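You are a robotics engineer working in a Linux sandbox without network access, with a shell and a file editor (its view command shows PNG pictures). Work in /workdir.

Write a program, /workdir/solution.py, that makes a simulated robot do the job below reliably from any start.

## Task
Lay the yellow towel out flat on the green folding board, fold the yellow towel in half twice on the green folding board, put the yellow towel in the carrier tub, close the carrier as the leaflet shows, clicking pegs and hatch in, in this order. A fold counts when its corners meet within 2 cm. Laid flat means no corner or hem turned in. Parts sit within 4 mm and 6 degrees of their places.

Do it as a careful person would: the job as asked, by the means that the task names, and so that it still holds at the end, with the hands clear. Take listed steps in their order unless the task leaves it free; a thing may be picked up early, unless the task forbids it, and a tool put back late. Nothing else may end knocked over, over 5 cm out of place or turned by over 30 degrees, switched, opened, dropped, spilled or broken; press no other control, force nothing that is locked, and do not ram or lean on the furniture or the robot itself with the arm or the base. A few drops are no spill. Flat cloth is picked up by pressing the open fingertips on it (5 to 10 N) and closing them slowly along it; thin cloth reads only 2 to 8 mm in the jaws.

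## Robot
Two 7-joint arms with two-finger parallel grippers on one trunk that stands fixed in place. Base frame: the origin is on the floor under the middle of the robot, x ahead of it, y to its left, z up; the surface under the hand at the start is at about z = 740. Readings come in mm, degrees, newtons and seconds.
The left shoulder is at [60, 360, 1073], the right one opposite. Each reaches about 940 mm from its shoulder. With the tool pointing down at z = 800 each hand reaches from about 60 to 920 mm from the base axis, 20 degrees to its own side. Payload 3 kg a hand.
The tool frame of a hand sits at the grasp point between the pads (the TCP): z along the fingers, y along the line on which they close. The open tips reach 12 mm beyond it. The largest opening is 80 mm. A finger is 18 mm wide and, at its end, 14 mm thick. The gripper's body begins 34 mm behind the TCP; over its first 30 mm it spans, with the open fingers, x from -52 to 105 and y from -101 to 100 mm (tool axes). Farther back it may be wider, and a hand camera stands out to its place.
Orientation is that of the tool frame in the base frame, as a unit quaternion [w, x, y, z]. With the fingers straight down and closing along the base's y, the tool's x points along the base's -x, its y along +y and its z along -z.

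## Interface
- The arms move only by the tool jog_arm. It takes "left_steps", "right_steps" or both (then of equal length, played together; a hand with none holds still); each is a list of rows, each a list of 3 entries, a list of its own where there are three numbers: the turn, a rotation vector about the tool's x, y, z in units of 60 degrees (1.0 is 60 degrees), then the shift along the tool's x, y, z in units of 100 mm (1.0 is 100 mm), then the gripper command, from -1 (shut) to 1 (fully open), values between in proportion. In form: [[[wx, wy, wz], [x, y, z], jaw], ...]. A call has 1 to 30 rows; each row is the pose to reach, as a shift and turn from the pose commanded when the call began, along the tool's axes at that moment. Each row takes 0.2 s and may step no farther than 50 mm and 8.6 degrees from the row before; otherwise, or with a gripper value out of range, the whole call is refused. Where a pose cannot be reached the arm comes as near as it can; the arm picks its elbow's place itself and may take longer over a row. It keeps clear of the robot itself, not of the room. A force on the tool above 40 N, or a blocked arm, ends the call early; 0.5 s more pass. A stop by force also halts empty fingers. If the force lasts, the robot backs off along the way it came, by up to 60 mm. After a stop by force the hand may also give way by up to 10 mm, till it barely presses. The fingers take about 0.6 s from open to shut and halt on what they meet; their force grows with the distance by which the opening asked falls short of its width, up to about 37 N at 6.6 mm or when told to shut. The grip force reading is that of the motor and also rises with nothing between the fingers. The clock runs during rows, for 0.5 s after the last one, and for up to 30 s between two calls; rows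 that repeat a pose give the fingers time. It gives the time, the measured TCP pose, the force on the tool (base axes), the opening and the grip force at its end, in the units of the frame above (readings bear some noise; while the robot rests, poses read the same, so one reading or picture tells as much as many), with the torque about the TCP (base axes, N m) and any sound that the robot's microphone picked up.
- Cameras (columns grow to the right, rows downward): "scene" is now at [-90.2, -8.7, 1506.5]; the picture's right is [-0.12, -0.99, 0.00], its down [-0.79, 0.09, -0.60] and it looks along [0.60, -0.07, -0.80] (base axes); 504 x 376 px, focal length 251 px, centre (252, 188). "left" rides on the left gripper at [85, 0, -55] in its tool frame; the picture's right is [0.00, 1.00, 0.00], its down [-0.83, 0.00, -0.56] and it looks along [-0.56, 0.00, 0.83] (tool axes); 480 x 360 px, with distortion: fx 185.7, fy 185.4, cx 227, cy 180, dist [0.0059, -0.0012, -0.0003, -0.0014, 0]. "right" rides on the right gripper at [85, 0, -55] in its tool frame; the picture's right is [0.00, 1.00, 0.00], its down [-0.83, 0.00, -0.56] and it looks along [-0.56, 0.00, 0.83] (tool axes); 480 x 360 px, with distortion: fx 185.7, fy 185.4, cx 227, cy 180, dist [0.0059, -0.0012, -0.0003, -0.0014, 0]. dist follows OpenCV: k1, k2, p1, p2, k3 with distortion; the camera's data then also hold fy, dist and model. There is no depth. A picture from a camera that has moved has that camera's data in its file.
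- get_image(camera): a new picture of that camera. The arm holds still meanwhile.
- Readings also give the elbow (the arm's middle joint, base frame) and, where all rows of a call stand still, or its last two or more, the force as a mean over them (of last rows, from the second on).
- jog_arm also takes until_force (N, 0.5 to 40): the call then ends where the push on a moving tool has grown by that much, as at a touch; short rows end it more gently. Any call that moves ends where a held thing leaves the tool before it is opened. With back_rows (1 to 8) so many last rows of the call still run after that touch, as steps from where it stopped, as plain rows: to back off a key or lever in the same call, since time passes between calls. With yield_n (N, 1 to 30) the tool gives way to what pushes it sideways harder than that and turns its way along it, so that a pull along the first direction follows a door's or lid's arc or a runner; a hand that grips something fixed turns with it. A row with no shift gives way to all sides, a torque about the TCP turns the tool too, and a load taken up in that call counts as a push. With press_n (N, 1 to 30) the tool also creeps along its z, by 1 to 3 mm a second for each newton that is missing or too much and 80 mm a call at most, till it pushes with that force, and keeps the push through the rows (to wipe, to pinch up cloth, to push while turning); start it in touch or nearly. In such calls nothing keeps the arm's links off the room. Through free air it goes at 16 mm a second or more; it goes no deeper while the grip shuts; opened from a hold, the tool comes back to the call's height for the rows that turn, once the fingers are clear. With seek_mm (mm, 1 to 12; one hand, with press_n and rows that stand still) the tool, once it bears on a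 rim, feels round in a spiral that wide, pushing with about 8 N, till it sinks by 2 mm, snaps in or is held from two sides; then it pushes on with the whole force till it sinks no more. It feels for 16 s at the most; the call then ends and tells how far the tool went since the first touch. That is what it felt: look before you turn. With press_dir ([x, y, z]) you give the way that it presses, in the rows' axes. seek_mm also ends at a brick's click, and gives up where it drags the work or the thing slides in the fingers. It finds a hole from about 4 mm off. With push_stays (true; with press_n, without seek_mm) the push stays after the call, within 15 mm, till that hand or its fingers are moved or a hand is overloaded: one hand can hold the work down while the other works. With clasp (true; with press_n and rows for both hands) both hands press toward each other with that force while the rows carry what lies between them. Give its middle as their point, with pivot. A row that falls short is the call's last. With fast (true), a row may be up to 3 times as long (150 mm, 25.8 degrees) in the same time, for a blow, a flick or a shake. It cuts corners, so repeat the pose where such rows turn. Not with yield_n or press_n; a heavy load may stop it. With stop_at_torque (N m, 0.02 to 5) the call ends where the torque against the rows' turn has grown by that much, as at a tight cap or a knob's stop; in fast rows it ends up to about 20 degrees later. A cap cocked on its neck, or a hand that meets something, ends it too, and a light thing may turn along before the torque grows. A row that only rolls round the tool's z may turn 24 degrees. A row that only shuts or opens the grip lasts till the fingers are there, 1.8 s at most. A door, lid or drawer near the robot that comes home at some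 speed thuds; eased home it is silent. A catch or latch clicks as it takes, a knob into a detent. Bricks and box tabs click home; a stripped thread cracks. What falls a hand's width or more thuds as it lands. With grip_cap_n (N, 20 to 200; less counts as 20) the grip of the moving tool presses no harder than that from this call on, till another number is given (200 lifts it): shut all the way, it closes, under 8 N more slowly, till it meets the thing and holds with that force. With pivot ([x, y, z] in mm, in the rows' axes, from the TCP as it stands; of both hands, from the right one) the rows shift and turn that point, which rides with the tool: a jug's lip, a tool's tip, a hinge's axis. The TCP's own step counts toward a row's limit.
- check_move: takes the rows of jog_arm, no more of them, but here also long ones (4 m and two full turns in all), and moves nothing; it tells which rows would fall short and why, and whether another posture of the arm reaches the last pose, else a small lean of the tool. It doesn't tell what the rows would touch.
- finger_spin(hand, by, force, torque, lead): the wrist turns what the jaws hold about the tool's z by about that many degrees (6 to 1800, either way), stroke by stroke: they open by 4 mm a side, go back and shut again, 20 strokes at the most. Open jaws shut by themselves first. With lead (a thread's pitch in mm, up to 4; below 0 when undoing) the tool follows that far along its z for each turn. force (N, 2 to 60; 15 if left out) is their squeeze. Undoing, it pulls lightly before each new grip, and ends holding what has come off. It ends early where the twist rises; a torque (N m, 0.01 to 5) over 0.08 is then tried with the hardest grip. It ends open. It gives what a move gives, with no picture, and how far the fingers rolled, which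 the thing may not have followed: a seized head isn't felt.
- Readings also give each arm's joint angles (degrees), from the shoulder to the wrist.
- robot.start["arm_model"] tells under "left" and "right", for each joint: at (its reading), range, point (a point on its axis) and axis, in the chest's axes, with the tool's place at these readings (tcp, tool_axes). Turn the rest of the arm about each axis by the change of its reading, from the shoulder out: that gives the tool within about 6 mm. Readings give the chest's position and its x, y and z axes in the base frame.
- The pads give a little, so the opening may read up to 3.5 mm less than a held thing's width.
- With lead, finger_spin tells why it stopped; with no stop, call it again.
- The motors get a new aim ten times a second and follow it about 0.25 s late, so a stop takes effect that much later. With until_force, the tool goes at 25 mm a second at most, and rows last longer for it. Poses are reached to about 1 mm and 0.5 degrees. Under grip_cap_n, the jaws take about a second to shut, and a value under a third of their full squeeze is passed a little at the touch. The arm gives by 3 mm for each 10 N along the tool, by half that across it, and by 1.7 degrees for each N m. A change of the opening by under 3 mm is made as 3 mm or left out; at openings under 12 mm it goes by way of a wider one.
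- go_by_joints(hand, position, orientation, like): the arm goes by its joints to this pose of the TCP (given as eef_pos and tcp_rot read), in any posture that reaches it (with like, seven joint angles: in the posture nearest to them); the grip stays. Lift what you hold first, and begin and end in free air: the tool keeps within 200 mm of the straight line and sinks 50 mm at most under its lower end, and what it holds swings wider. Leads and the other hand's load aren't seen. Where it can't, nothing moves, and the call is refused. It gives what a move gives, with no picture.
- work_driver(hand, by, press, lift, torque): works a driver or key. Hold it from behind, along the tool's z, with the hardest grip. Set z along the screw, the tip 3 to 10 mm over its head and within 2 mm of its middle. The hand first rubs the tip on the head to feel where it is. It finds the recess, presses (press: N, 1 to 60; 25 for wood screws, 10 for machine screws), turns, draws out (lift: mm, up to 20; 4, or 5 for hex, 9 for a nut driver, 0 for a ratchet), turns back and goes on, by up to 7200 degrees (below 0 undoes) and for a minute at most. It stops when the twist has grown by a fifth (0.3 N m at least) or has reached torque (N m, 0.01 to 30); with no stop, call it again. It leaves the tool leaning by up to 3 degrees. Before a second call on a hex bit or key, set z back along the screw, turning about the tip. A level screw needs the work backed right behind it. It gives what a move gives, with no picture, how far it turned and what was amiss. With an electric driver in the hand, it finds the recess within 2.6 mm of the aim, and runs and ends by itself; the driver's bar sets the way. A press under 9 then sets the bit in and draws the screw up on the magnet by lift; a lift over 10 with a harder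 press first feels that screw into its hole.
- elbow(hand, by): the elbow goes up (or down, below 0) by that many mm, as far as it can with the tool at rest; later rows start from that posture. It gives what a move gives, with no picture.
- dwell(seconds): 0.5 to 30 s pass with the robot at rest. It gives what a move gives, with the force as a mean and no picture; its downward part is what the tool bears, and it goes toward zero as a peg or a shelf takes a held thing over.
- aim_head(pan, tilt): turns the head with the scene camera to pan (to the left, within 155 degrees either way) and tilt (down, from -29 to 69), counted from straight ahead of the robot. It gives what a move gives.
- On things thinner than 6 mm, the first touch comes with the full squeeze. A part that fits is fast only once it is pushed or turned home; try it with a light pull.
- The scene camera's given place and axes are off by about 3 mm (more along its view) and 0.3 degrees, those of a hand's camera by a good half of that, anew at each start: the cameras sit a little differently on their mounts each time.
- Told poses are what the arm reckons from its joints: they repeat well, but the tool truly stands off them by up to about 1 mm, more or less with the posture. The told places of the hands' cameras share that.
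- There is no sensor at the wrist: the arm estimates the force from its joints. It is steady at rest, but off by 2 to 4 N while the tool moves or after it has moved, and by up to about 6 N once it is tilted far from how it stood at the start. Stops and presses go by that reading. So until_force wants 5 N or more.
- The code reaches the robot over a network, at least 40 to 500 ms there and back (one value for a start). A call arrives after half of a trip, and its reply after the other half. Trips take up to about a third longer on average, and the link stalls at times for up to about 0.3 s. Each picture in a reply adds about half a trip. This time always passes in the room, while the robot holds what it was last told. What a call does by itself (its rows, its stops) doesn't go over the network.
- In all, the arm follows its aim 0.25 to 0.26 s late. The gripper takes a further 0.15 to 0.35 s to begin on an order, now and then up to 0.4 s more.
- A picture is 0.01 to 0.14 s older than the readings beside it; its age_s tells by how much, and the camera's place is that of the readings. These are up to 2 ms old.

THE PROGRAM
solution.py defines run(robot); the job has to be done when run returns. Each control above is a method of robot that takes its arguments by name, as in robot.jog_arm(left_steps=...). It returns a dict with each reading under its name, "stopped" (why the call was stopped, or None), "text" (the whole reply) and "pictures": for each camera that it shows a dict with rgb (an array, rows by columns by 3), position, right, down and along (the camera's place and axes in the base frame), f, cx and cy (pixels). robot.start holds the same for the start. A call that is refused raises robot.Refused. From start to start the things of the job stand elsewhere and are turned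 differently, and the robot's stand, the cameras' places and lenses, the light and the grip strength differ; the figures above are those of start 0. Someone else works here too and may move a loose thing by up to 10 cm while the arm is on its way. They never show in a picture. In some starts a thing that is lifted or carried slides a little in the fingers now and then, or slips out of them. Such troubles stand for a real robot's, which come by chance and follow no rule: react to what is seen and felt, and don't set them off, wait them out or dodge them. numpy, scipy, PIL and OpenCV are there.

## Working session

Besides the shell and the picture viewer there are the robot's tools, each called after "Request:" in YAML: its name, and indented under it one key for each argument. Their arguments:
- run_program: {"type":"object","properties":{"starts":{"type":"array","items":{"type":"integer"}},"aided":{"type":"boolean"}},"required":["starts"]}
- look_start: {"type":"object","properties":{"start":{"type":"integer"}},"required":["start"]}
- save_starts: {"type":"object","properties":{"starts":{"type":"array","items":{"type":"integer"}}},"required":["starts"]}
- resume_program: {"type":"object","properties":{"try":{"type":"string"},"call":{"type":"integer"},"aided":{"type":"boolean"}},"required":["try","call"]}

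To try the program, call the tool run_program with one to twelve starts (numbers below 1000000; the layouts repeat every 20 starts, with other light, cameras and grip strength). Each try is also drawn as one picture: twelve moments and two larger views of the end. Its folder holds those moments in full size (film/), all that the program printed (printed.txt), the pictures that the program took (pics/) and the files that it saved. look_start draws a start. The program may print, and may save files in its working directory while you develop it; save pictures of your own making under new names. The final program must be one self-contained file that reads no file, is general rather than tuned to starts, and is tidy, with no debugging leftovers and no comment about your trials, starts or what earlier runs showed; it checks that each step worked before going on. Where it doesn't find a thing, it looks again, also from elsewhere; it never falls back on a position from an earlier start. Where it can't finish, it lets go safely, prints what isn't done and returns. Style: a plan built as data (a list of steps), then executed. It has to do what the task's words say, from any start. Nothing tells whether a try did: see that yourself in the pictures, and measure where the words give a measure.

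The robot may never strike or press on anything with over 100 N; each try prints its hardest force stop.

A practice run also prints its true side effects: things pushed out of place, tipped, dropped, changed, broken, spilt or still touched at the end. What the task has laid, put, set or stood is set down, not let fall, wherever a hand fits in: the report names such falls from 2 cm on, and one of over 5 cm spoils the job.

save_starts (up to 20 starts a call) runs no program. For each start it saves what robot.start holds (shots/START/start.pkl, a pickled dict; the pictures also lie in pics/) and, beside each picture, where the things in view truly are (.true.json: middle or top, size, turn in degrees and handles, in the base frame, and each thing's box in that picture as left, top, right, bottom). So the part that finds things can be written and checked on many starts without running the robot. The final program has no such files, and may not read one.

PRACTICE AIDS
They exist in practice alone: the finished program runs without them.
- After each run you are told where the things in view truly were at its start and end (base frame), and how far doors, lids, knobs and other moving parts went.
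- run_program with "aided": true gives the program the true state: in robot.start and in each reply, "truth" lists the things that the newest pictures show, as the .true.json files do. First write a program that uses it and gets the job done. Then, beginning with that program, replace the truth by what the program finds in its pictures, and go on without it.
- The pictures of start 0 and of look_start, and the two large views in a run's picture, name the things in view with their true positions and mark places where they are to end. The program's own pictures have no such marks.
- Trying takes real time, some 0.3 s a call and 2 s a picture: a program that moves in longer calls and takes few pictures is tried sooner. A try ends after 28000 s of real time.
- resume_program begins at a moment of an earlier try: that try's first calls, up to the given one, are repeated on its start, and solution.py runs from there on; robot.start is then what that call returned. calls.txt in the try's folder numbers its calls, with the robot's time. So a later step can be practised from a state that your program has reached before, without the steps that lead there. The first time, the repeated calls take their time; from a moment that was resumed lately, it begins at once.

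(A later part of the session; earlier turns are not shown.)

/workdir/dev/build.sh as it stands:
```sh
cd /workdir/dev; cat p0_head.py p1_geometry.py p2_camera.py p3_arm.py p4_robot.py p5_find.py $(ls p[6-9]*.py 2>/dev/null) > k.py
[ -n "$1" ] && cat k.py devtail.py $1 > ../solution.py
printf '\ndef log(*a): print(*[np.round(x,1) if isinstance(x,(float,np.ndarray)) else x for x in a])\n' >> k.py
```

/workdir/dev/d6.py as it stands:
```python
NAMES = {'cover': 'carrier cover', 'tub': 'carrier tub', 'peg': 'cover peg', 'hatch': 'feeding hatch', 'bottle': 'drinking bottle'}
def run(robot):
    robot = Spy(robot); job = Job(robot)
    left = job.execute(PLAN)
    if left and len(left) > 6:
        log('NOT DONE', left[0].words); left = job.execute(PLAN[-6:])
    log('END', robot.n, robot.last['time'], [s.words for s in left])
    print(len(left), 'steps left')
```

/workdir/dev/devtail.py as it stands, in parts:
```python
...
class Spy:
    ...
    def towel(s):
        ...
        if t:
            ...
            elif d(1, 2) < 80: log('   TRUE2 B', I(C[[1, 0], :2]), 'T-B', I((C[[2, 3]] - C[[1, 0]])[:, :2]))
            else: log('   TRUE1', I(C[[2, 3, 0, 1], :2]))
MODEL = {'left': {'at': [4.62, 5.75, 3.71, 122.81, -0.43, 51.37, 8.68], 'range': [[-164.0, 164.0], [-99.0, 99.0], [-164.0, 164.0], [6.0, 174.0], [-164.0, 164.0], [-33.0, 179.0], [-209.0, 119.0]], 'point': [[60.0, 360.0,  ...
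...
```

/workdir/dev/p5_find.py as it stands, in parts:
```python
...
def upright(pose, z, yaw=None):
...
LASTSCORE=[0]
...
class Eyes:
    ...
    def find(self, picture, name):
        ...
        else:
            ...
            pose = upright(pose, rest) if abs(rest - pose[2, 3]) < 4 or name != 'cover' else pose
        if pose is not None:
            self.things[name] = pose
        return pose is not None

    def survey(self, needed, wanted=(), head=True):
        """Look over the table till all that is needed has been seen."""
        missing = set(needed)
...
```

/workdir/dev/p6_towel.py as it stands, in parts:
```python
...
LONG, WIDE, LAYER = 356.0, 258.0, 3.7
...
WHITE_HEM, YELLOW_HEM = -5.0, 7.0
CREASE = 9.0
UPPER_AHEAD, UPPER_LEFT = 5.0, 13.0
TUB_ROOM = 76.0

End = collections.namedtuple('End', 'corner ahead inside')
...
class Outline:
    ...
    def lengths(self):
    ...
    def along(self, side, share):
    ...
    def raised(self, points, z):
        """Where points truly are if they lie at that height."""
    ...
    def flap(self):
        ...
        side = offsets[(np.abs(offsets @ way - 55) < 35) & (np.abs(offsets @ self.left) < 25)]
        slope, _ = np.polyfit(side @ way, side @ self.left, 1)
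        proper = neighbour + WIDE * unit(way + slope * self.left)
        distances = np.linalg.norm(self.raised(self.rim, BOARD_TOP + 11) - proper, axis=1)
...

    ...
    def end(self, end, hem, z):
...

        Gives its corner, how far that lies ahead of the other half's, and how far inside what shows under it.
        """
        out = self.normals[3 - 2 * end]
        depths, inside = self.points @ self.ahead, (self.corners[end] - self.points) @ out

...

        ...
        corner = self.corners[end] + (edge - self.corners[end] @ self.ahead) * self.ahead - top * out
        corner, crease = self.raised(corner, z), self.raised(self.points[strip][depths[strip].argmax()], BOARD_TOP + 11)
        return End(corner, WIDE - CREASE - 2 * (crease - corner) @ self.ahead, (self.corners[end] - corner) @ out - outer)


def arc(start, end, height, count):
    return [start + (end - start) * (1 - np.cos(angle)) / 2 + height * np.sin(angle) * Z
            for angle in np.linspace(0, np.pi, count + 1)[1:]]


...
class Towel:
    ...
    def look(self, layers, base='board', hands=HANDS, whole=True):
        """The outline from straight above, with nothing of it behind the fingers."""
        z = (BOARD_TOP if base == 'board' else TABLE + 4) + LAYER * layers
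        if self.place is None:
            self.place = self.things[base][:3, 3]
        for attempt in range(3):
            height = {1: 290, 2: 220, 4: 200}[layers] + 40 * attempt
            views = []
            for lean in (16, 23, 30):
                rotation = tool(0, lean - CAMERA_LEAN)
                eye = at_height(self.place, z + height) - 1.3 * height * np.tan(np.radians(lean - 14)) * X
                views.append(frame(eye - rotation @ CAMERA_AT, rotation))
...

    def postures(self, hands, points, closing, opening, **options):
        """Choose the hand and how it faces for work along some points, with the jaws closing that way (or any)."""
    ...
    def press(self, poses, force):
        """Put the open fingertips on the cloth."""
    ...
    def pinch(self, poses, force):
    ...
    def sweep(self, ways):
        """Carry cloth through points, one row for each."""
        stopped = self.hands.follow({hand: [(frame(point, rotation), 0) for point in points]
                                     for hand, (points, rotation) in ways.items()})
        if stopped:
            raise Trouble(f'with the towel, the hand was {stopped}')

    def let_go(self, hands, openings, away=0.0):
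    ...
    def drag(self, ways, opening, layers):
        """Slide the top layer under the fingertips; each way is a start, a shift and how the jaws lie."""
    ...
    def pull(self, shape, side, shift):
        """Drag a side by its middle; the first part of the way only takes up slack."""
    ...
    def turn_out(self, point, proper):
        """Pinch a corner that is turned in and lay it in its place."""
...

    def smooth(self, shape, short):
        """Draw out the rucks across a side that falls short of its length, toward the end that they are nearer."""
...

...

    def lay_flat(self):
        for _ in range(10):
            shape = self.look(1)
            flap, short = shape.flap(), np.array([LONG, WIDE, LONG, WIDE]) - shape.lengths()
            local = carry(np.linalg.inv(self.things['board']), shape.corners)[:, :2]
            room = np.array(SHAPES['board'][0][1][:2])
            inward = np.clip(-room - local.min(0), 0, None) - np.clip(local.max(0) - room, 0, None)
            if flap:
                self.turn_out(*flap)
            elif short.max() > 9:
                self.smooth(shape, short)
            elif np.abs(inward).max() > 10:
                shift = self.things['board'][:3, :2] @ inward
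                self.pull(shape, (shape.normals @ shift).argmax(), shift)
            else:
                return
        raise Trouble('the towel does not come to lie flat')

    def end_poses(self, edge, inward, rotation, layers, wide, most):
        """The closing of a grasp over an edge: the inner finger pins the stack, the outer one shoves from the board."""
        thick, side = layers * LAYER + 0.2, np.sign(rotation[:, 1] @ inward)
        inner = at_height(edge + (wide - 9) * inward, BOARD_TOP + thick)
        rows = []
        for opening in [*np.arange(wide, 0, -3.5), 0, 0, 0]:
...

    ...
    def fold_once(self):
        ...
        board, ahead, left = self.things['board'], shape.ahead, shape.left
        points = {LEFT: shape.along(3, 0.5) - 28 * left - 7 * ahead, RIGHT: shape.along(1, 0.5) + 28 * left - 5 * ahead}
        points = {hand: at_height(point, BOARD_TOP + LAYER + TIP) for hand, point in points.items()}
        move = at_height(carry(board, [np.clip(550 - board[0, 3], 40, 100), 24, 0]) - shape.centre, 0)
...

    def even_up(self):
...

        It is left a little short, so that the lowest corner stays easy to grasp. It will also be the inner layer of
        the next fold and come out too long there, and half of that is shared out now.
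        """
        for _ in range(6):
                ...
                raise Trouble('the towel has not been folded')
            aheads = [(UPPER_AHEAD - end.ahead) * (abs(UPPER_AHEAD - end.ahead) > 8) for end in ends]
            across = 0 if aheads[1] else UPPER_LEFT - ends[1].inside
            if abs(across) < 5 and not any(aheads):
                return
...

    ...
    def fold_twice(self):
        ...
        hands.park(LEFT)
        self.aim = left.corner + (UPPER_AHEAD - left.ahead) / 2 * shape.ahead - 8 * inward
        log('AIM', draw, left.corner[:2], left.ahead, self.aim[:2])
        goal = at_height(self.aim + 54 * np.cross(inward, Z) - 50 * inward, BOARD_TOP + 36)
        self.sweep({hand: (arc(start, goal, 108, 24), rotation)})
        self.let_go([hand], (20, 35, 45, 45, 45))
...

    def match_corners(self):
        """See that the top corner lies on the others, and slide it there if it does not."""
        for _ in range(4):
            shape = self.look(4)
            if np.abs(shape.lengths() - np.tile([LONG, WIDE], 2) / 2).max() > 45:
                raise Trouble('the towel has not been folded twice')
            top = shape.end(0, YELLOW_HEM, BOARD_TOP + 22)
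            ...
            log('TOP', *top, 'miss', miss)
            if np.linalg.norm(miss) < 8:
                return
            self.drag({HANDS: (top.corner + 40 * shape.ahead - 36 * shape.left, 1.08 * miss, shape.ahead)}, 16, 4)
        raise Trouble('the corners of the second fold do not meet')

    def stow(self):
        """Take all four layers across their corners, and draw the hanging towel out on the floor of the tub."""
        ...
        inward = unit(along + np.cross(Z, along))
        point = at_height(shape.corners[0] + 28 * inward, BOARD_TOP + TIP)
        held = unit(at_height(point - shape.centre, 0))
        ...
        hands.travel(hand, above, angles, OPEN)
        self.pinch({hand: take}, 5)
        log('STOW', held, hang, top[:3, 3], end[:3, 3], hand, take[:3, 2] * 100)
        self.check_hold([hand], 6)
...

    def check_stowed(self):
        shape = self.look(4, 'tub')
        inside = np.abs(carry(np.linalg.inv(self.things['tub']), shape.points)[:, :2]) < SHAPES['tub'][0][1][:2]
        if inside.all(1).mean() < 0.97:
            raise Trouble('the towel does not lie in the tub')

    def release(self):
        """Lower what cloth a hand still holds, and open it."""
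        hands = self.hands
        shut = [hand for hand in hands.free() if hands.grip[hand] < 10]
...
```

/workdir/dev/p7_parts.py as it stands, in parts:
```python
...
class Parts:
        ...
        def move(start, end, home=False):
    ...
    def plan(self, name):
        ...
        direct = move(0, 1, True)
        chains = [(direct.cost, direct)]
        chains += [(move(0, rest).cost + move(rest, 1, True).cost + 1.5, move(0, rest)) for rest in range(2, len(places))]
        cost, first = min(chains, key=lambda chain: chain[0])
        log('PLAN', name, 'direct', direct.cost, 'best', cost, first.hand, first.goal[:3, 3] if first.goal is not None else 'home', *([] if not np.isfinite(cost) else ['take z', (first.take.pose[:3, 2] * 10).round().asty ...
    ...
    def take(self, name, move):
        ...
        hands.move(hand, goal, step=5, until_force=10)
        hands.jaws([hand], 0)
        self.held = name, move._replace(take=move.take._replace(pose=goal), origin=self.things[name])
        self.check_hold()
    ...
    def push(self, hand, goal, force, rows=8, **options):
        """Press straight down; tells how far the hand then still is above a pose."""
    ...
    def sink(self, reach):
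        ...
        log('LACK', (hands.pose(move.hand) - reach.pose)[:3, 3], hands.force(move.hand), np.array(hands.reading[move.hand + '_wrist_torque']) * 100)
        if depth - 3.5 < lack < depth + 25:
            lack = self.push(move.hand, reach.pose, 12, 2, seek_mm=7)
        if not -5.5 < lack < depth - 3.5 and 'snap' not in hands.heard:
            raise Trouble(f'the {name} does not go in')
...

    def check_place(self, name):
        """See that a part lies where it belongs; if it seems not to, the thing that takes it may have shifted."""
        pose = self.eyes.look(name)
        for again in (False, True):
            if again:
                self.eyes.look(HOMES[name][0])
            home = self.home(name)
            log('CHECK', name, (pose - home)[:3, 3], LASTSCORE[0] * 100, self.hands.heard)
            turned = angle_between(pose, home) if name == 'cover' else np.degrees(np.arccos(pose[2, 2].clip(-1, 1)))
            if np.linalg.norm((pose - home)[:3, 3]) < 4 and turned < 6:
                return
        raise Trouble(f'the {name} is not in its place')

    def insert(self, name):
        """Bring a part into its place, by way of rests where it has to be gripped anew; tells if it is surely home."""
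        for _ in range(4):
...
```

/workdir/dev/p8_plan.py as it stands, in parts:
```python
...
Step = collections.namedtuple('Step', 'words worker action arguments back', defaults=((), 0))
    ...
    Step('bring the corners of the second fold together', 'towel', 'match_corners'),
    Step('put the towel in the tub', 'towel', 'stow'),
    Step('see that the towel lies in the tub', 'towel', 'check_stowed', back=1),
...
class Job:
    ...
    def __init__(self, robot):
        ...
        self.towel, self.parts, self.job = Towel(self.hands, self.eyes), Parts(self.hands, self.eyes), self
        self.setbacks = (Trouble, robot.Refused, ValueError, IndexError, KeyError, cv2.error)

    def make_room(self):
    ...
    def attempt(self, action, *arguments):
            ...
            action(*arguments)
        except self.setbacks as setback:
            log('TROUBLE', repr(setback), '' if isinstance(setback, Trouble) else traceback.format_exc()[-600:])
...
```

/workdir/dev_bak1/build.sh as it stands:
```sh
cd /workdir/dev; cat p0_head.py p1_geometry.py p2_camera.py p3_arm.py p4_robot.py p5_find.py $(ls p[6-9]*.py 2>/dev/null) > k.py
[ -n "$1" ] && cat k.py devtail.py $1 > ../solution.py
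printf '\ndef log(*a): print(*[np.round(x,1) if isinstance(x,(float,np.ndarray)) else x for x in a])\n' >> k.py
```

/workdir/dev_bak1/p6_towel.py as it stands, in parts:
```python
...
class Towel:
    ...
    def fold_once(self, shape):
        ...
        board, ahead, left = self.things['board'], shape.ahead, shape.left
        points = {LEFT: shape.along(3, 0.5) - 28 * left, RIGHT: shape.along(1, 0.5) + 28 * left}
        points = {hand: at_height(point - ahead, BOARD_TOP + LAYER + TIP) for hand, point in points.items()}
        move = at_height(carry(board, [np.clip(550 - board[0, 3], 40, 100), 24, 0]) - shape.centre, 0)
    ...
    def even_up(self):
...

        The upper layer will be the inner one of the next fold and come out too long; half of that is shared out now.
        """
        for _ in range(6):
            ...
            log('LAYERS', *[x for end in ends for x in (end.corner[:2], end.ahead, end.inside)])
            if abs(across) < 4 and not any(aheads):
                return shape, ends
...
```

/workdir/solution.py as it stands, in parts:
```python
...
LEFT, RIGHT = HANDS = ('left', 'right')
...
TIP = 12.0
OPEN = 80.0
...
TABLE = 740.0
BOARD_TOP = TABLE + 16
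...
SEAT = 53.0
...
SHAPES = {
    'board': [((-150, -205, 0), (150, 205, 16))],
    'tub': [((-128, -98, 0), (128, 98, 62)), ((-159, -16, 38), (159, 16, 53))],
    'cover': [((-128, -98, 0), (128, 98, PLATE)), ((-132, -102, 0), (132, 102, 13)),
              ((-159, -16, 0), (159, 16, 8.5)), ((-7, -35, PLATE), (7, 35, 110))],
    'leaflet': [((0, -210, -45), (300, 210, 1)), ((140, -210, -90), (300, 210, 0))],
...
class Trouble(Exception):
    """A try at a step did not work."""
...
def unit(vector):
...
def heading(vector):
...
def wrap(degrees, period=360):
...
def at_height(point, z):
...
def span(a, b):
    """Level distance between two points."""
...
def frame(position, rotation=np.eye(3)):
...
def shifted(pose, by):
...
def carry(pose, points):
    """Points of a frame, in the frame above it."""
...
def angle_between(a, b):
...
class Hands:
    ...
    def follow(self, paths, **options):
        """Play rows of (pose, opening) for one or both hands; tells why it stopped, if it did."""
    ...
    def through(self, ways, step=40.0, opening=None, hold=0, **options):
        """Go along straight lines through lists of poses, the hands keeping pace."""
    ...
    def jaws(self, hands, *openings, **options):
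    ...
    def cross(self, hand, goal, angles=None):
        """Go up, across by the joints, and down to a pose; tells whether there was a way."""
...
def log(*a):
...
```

```bash
cd /workdir/runs; sed -n '/== click the near/,$p' 034_start42/log.txt | cut -c1-150 | head -42; cd ../dev; python3 t33.py 034_start42 'peg' 170 212; python3 sv.py 3 1 034_start42:i-1 >/dev/null; ls ../runs/034_start42/shot* | tail -8
```

```text
== click the near peg in 175
#176 t387 go_ l [817.1,363.5,911.6] F [-2,-1,-1] op 79.9 g 0 J [2,48,-4,69,3,63,-1]  
#177 t388 jog l [817.6,364.8,844.6] F [-2,-1,0] op 79.9 g 0 J [2,54,-3,69,3,57,-2]  
#178 picture left
PLAN peg near direct inf best 3.4 left [635.7,506.6,876.] take z [0,0,-10] 0.0 put z [-2,0,-10] 0.0 w 35 53
#179 t392 jog l [817.6,364.3,912.2] F [-2,-1,-1] op 79.9 g 0 J [2,48,-3,69,3,63,-2]  
#180 t397 go_ l [837.4,355.5,906.] F [-2,-1,0] op 79.9 g 0 J [4,54,-7,60,6,66,-185]  
#181 t398 jog l [837.8,355.7,821.6] F [-2,0,0] op 79.9 g 0 J [3,62,-5,59,6,60,-185]  
#182 picture left
CORR peg near [-0.2,-0.7,0.] 0.1 86.3
#183 t399 jog l [837.5,355.3,820.] F [-1,-1,-1] op 52.8 g 0 J [3,62,-5,59,5,60,-185]  
#184 t401 jog l [837.1,354.7,782.6] F [-2,0,0] op 52.8 g 0 J [3,66,-5,57,5,57,-185]  {'until_force': 12}
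#185 t403 jog l [837.8,354.9,755.7] F [-1,-1,0] op 52.8 g 0 J [3,69,-4,54,5,56,-185]  {'until_force': 10}
#186 t405 jog l [837.9,354.9,756.] F [-1,-1,0] op 0.0 g 22 J [3,69,-4,54,5,56,-185]  
TROUBLE Trouble('the peg near is not in the jaws as it should be') 
#187 t407 jog l [837.9,354.9,756.] F [-1,-1,0] op 52.8 g 0 J [3,69,-4,54,5,56,-185]  
#188 t409 jog l [837.4,354.6,820.1] F [-2,0,-1] op 52.8 g 0 J [4,62,-6,59,6,60,-185]  
#189 t410 jog l [837.8,354.5,851.] F [-4,-1,-1] op 52.8 g 0 J [4,59,-6,60,6,62,-185]  
== click the near peg in 189
#190 t411 jog l [837.8,354.5,851.1] F [-4,-1,0] op 79.9 g 0 J [4,59,-6,60,6,62,-185]  
#191 t412 jog l [837.1,355.5,918.9] F [-2,-1,-1] op 79.9 g 0 J [4,53,-6,59,5,68,-185]  
#192 t417 go_ l [821.8,363.7,911.8] F [-2,-1,1] op 79.9 g 0 J [3,50,-4,67,4,64,-2]  
#193 t419 jog l [822.5,363.3,844.8] F [-1,-1,-1] op 79.9 g 0 J [3,55,-4,67,4,58,-2]  
#194 picture left
#195 t420 jog l [821.5,363.6,911.2] F [-2,-1,-1] op 79.9 g 0 J [3,49,-4,67,4,64,-2]  
#196 t422 go_ l [869.1,336.1,904.2] F [-2,-1,-1] op 79.9 g 0 J [-5,57,7,57,9,58,-66]  
#197 t424 jog l [869.8,336.8,836.2] F [-2,0,0] op 79.9 g 0 J [-5,64,7,56,9,54,-67]  
#198 picture left
PLAN peg near direct inf best inf left home
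TROUBLE Trouble('there is no way to take the peg near to its place') 
#199 t426 jog l [870.,336.7,865.9] F [-1,-1,-1] op 79.9 g 0 J [-5,61,7,57,9,56,-66]  
== click the near peg in 199
#200 t427 jog l [869.,336.3,898.2] F [-2,-1,-2] op 79.9 g 0 J [-5,58,7,57,8,58,-65]  
#201 t428 go_ l [869.,335.,903.9] F [-2,-1,0] op 79.9 g 0 J [-5,57,7,57,8,59,-65]  
#202 t429 jog l [869.3,334.8,836.2] F [-1,-1,0] op 79.9 g 0 J [-5,64,8,56,9,54,-67]  
#203 picture left
PLAN peg near direct inf best inf left home
TROUBLE Trouble('there is no way to take the peg near to its place') 
#204 t432 jog l [869.3,335.2,865.9] F [-2,0,0] op 79.9 g 0 J [-5,60,8,57,9,56,-66]  
== click the near peg in 204
#205 t432 jog l [868.5,335.3,899.3] F [-1,-1,-1] op 79.9 g 0 J [-5,58,8,57,8,58,-65]  
#206 t433 go_ l [868.7,335.1,903.9] F [-3,-1,0] op 79.9 g 0 J [-5,57,8,57,8,58,-65]  
175 l [637.5, 426.9, 1002.5] 79.9 | peg [837.0, 356.0, 750.0] -93.0; peg [813.0, 236.0, 750.0] -111.0; block [785.0, 313.0, 751.0] -90.0
178 l [817.6, 364.8, 844.6] 79.9 | peg [837.0, 356.0, 750.0] -93.0; peg [813.0, 236.0, 750.0] -111.0; block [785.0, 313.0, 751.0] -90.0
182 l [837.8, 355.7, 821.6] 79.9 | peg [837.0, 356.0, 750.0] -93.0; peg [813.0, 236.0, 750.0] -111.0; block [785.0, 313.0, 751.0] -90.0
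194 l [822.5, 363.3, 844.8] 79.9 | peg [896.0, 301.0, 750.0] 78.0; peg [813.0, 236.0, 750.0] -111.0; block [785.0, 313.0, 751.0] -90.0
198 l [869.8, 336.8, 836.2] 79.9 | peg [896.0, 301.0, 750.0] 78.0; peg [813.0, 236.0, 750.0] -111.0; block [785.0, 313.0, 751.0] -90.0
203 l [869.3, 334.8, 836.2] 79.9 | peg [896.0, 301.0, 750.0] 78.0; peg [813.0, 236.0, 750.0] -111.0; block [785.0, 313.0, 751.0] -90.0
208 l [869.6, 335.0, 835.7] 79.9 | peg [896.0, 301.0, 750.0] 78.0; peg [813.0, 236.0, 750.0] -111.0; block [785.0, 313.0, 751.0] -90.0
../runs/034_start42/shot169.pkl
../runs/034_start42/shot175.pkl
../runs/034_start42/shot178.pkl
../runs/034_start42/shot182.pkl
../runs/034_start42/shot194.pkl
../runs/034_start42/shot198.pkl
../runs/034_start42/shot203.pkl
../runs/034_start42/shot208.pkl
```

```bash
cd /workdir/dev; mkdir -p ../dev_bak2; cp p*.py ../dev_bak2/; python3 - <<'E'
s=open('p6_towel.py').read()
def rep(a,b,cnt=1):
    global s
    assert s.count(a)>=1,a
    s=s.replace(a,b)
def between(a,b,new):
    global s
    i=s.index(a); j=s.index(b,i); s=s[:i]+new+s[j:]
rep("""CREASE = 9.0
UPPER_AHEAD, UPPER_LEFT = 5.0, 13.0
""","""HIDDEN_AHEAD, UPPER_AHEAD, UPPER_LEFT = -7.0, 4.0, 11.0
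""")
rep("""        slope, _ = np.polyfit(side @ way, side @ self.left, 1)
""","""        slope = np.polyfit(side @ way, side @ self.left, 1)[0] if len(side) > 30 else 0
""")
between("        Gives its corner, how far that lies ahead","        out = self.normals[3 - 2 * end]",'''        Gives its corner, and how far that lies ahead of and inside the layer under it.
        """
''')
between("        corner, crease = self.raised(corner, z)","\n\ndef arc(","""        corner, shown = self.raised(corner, z), edge - np.percentile(depths[near & self.yellow], 0.5) + 4
        hidden = HIDDEN_AHEAD if depths[strip].max() - edge < WIDE / 2 + 10 else -26.0
        return End(corner, shown if shown > 0 else hidden, (self.corners[end] - corner) @ out - outer)
""")
between("        for attempt in range(3):\n            height = {1: 290","            views = []","""        for attempt in range(3):
            place, self.place = self.things[base][:3, 3] if self.place is None else self.place, None
            height = {1: 290, 2: 220, 4: 200}[layers] + 40 * attempt
""")
rep("""        if self.place is None:
            self.place = self.things[base][:3, 3]
""","")
rep("eye = at_height(self.place, z + height)","eye = at_height(place, z + height)")
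rep('''        """Carry cloth through points, one row for each."""
        stopped = self.hands.follow({hand: [(frame(point, rotation), 0) for point in points]
                                     for hand, (points, rotation) in ways.items()})
        if stopped:
            raise Trouble(f'with the towel, the hand was {stopped}')
''','''        """Carry cloth through points, one row for each; the next look tells what a stop on the way has done."""
        self.hands.follow({hand: [(frame(point, rotation), 0) for point in points]
                           for hand, (points, rotation) in ways.items()})
        self.release()
''') if False else None
rep('''    def smooth(self, shape, short):''','''    def iron(self, shape, corner):
        """Stroke a corner outward just above the cloth, and press out the kink that the pinch has left."""
        out = shape.diagonals[corner]
        start, end = (at_height(shape.corners[corner] - inset * out, BOARD_TOP + LAYER + TIP + 2) for inset in (50, 15))
        hand, rotation = self.postures(HANDS, [start, end], np.cross(Z, out), 0)
        self.hands.through({hand: [frame(start, rotation)]}, step=10, until_force=6)
        self.hands.through({hand: [frame(end, rotation)]}, step=6)
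        self.hands.jaws([hand], *[0] * 8, press_n=6)
        self.hands.through({hand: [shifted(self.hands.pose(hand), 45 * Z)]}, step=15, opening=12)

    def smooth(self, shape, short):''')
between("    def lay_flat(self):","    def end_poses","""    def lay_flat(self):
        pinched = set()
        for _ in range(12):
            shape = self.look(1)
            flap, short = shape.flap(), np.array([LONG, WIDE, LONG, WIDE]) - shape.lengths()
            local = carry(np.linalg.inv(self.things['board']), shape.corners)[:, :2]
            room = np.array(SHAPES['board'][0][1][:2])
            inward = np.clip(-room - local.min(0), 0, None) - np.clip(local.max(0) - room, 0, None)
            if flap:
                self.turn_out(*flap)
                pinched.add(shape.blunt.argmax())
            elif pinched:
                self.iron(shape, pinched.pop())
            elif short.max() > 9:
                self.smooth(shape, short)
            elif np.abs(inward).max() > 10:
                shift = self.things['board'][:3, :2] @ inward
                self.pull(shape, (shape.normals @ shift).argmax(), shift)
            else:
                return
        raise Trouble('the towel does not come to lie flat')

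""")
rep("""        points = {LEFT: shape.along(3, 0.5) - 28 * left - 7 * ahead, RIGHT: shape.along(1, 0.5) + 28 * left - 5 * ahead}
""","""        points = {LEFT: shape.along(3, 0.5) - 28 * left, RIGHT: shape.along(1, 0.5) + 28 * left}
""")
rep("""        It is left a little short, so that the lowest corner stays easy to grasp. It will also be the inner layer of
        the next fold and come out too long there, and half of that is shared out now.
""","""        The upper layer will be the inner one of the next fold and come out too long; half of that is shared out now.
""")
rep("""            aheads = [(UPPER_AHEAD - end.ahead) * (abs(UPPER_AHEAD - end.ahead) > 8) for end in ends]
""","""            aheads = [-end.ahead * (abs(end.ahead) > 9) for end in ends]
""")
rep("if abs(across) < 5 and","if abs(across) < 4 and")
between("        self.aim = left.corner + (UPPER","        self.sweep({hand: (arc","""        corner = left.corner - 7 * inward
        self.aim = corner + (UPPER_AHEAD - left.ahead) * shape.ahead
        log('AIM', draw, left.corner[:2], left.ahead, self.aim[:2])
        goal = at_height(corner + 58 * np.cross(inward, Z) - 50 * inward, BOARD_TOP + 36)
""")
rep('''        """See that the top corner lies on the others, and slide it there if it does not."""''',
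'''        """Slide the upper layers till their corners lie just inside the lowest, as the next grasp draws them out."""''')
rep("""            if np.linalg.norm(miss) < 8:
                return
            self.drag({HANDS: (top.corner + 40 * shape.ahead - 36 * shape.left, 1.08 * miss, shape.ahead)}, 16, 4)
""","""            if np.linalg.norm(miss) < 4 + 1.5 * attempt:
                return
            self.drag({HANDS: (top.corner + 40 * shape.ahead - 36 * shape.left, miss + 2 * unit(miss), shape.ahead)}, 16, 4)
""")
rep("""        for _ in range(4):
            shape = self.look(4)""","""        for attempt in range(5):
            shape = self.look(4)""")
rep("shape.corners[0] + 28 * inward","shape.corners[0] + 24 * inward")
rep("""        self.pinch({hand: take}, 5)
        log('STOW'""","""        self.straddle(hand, take, inward)
        log('STOW'""")
rep('''    def stow(self):''','''    def straddle(self, hand, pose, inward):
        """Shut the jaws along the bare board on both sides of a corner, moving out if a finger lands on cloth."""
        for back in (0, 4, 8):
            self.hands.move(hand, shifted(pose, 22 * Z - back * inward), step=14)
            self.press({hand: shifted(pose, -back * inward)}, 5)
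            log('LAND', back, (self.hands.pose(hand) - pose)[2, 3])
            if (self.hands.pose(hand) - pose)[2, 3] < 1.6:
                break
        pose = shifted(self.hands.pose(hand), 0.5 * Z)
        self.hands.follow({hand: [(pose, opening) for opening in [*np.arange(OPEN - 3.5, 0, -3.5), 0, 0, 0, 0]]})

    def stow(self):''')
between("    def check_stowed(self):","    def release","""    def check_stowed(self):
        shape = self.look(4, 'tub')
        _, (*half, rim) = SHAPES['tub'][0]
        local = carry(np.linalg.inv(self.things['tub']), shape.raised(shape.points[shape.yellow], TABLE + rim))
        log('INTUB', np.abs(local[:, :2]).max(0))
        if (np.abs(local[:, :2]) > np.subtract(half, 8)).any(1).sum() > 60:
            raise Trouble('the towel does not lie in the tub')

""")
open('p6_towel.py','w').write(s)

s=open('p7_parts.py').read()
rep("""        hands.jaws([hand], 0)
        self.held = name""","""        hands.jaws([hand], *np.arange(move.grip.opening - 3.5, move.grip.width - 4, -3.5), 0)
        self.held = name""")
rep("""        chains = [(direct.cost, direct)]
""","""        hides_home = name == 'cover' and places[0][2, 3] > BOARD_TOP + 10
        chains = [] if hides_home else [(direct.cost, direct)]
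""")
rep("cost, first = min(chains, key=lambda chain: chain[0])","cost, first = min(chains, key=lambda chain: chain[0], default=(np.inf, direct))")
between("    def check_place(self, name):","    def insert(","""    def check_place(self, name):
        \"\"\"See that a part lies where it belongs; the carrier may have shifted a little under it.\"\"\"
        home = self.home(name)
        pose = self.eyes.look(name)
        log('CHECK', name, (pose - home)[:3, 3], LASTSCORE[0] * 100, self.hands.heard)
        if name == 'cover':
            fine = span(pose[:3, 3], home[:3, 3]) < 15 and abs((pose - home)[2, 3]) < 4 and angle_between(pose, home) < 6
        else:
            if span(pose[:3, 3], home[:3, 3]) > 4:
                self.eyes.look('cover')
            fine = np.linalg.norm((pose - self.home(name))[:3, 3]) < 5 and pose[2, 2] > 0.99
        if not fine:
            raise Trouble(f'the {name} is not in its place')

""")
rep("""        if depth - 3.5 < lack < depth + 25:
            lack = self.push(move.hand, reach.pose, 12, 2, seek_mm=7)
        if not -5.5 < lack < depth - 3.5 and""","""        entered = 2.5 if name == 'cover' else depth - 3.5
        if entered < lack < depth + 25:
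            lack = self.push(move.hand, reach.pose, 12, 2, seek_mm=7)
        if not -5.5 < lack < entered and""")
open('p7_parts.py','w').write(s)

s=open('p5_find.py').read()
rep("""        if pose is not None:
            self.things[name] = pose
        return pose is not None
""","""        if pose is not None:
            self.things[name] = pose
            if name == 'cover' and pose[2, 3] == TABLE + SEAT:
                self.things['tub'] = upright(pose, TABLE, wrap(heading(pose[:, 0]), 180))
        return pose is not None
""")
open('p5_find.py','w').write(s)

s=open('p8_plan.py').read()
rep("""        self.setbacks = (Trouble, robot.Refused, ValueError, IndexError, KeyError, cv2.error)
""","")
rep("except self.setbacks as setback:","except Exception as setback:")
rep("Step('put the towel in the tub', 'towel', 'stow'),","Step('put the towel in the tub', 'towel', 'stow', back=1),")
open('p8_plan.py','w').write(s)
E
sh build.sh d6.py; python3 -c "import ast;ast.parse(open('../solution.py').read())"; grep -n "def release" -A12 p6_towel.py
```

```text
462:    def release(self):
463-        """Lower what cloth a hand still holds, and open it."""
464-        hands = self.hands
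465-        shut = [hand for hand in hands.free() if hands.grip[hand] < 10]
466-        holding = [hand for hand in shut if hands.opening(hand) > 1.2]
467-        if holding:
468-            hands.through({hand: [shifted(hands.pose(hand), min(BOARD_TOP + 36 - hands.pose(hand)[2, 3], 0) * Z)]
469-                           for hand in holding}, step=6, until_force=8)
470-        if shut:
471-            self.let_go(shut, (15, 30, 40, 40))
```

```bash
cd /workdir/dev; python3 - <<'E'
s=open('p8_plan.py').read()
s=s.replace("Step('put the towel in the tub', 'towel', 'stow', back=1),","Step('put the towel in the tub', 'towel', 'stow'),")
open('p8_plan.py','w').write(s)
s=open('p6_towel.py').read()
a="""            if np.abs(shape.lengths() - np.tile([LONG, WIDE], 2) / 2).max() > 45:
                raise"""
b="""            excess = np.abs(shape.lengths() - np.tile([LONG, WIDE], 2) / 2).max()
            if excess > 45:
                raise"""
assert a in s; s=s.replace(a,b)
a="""            if np.linalg.norm(miss) < 4 + 1.5 * attempt:
"""
b="""            moved_whole = np.linalg.norm(miss) > 35 and excess < 20
            if moved_whole or np.linalg.norm(miss) < 4 + 1.5 * attempt:
"""
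assert a in s; s=s.replace(a,b)
open('p6_towel.py','w').write(s)
s=open('devtail.py').read()
s=s.replace("else: log('   TRUE1', I(C[[2, 3, 0, 1], :2]))","else: log('   TRUE1', I(C[[2, 3, 0, 1], :2]), 'z', C[2, 2], t[0]['top_z'], t[0]['lies_open'] * 100)")
open('devtail.py','w').write(s)
E
sh build.sh d6.py
```

```text
(no output)
```

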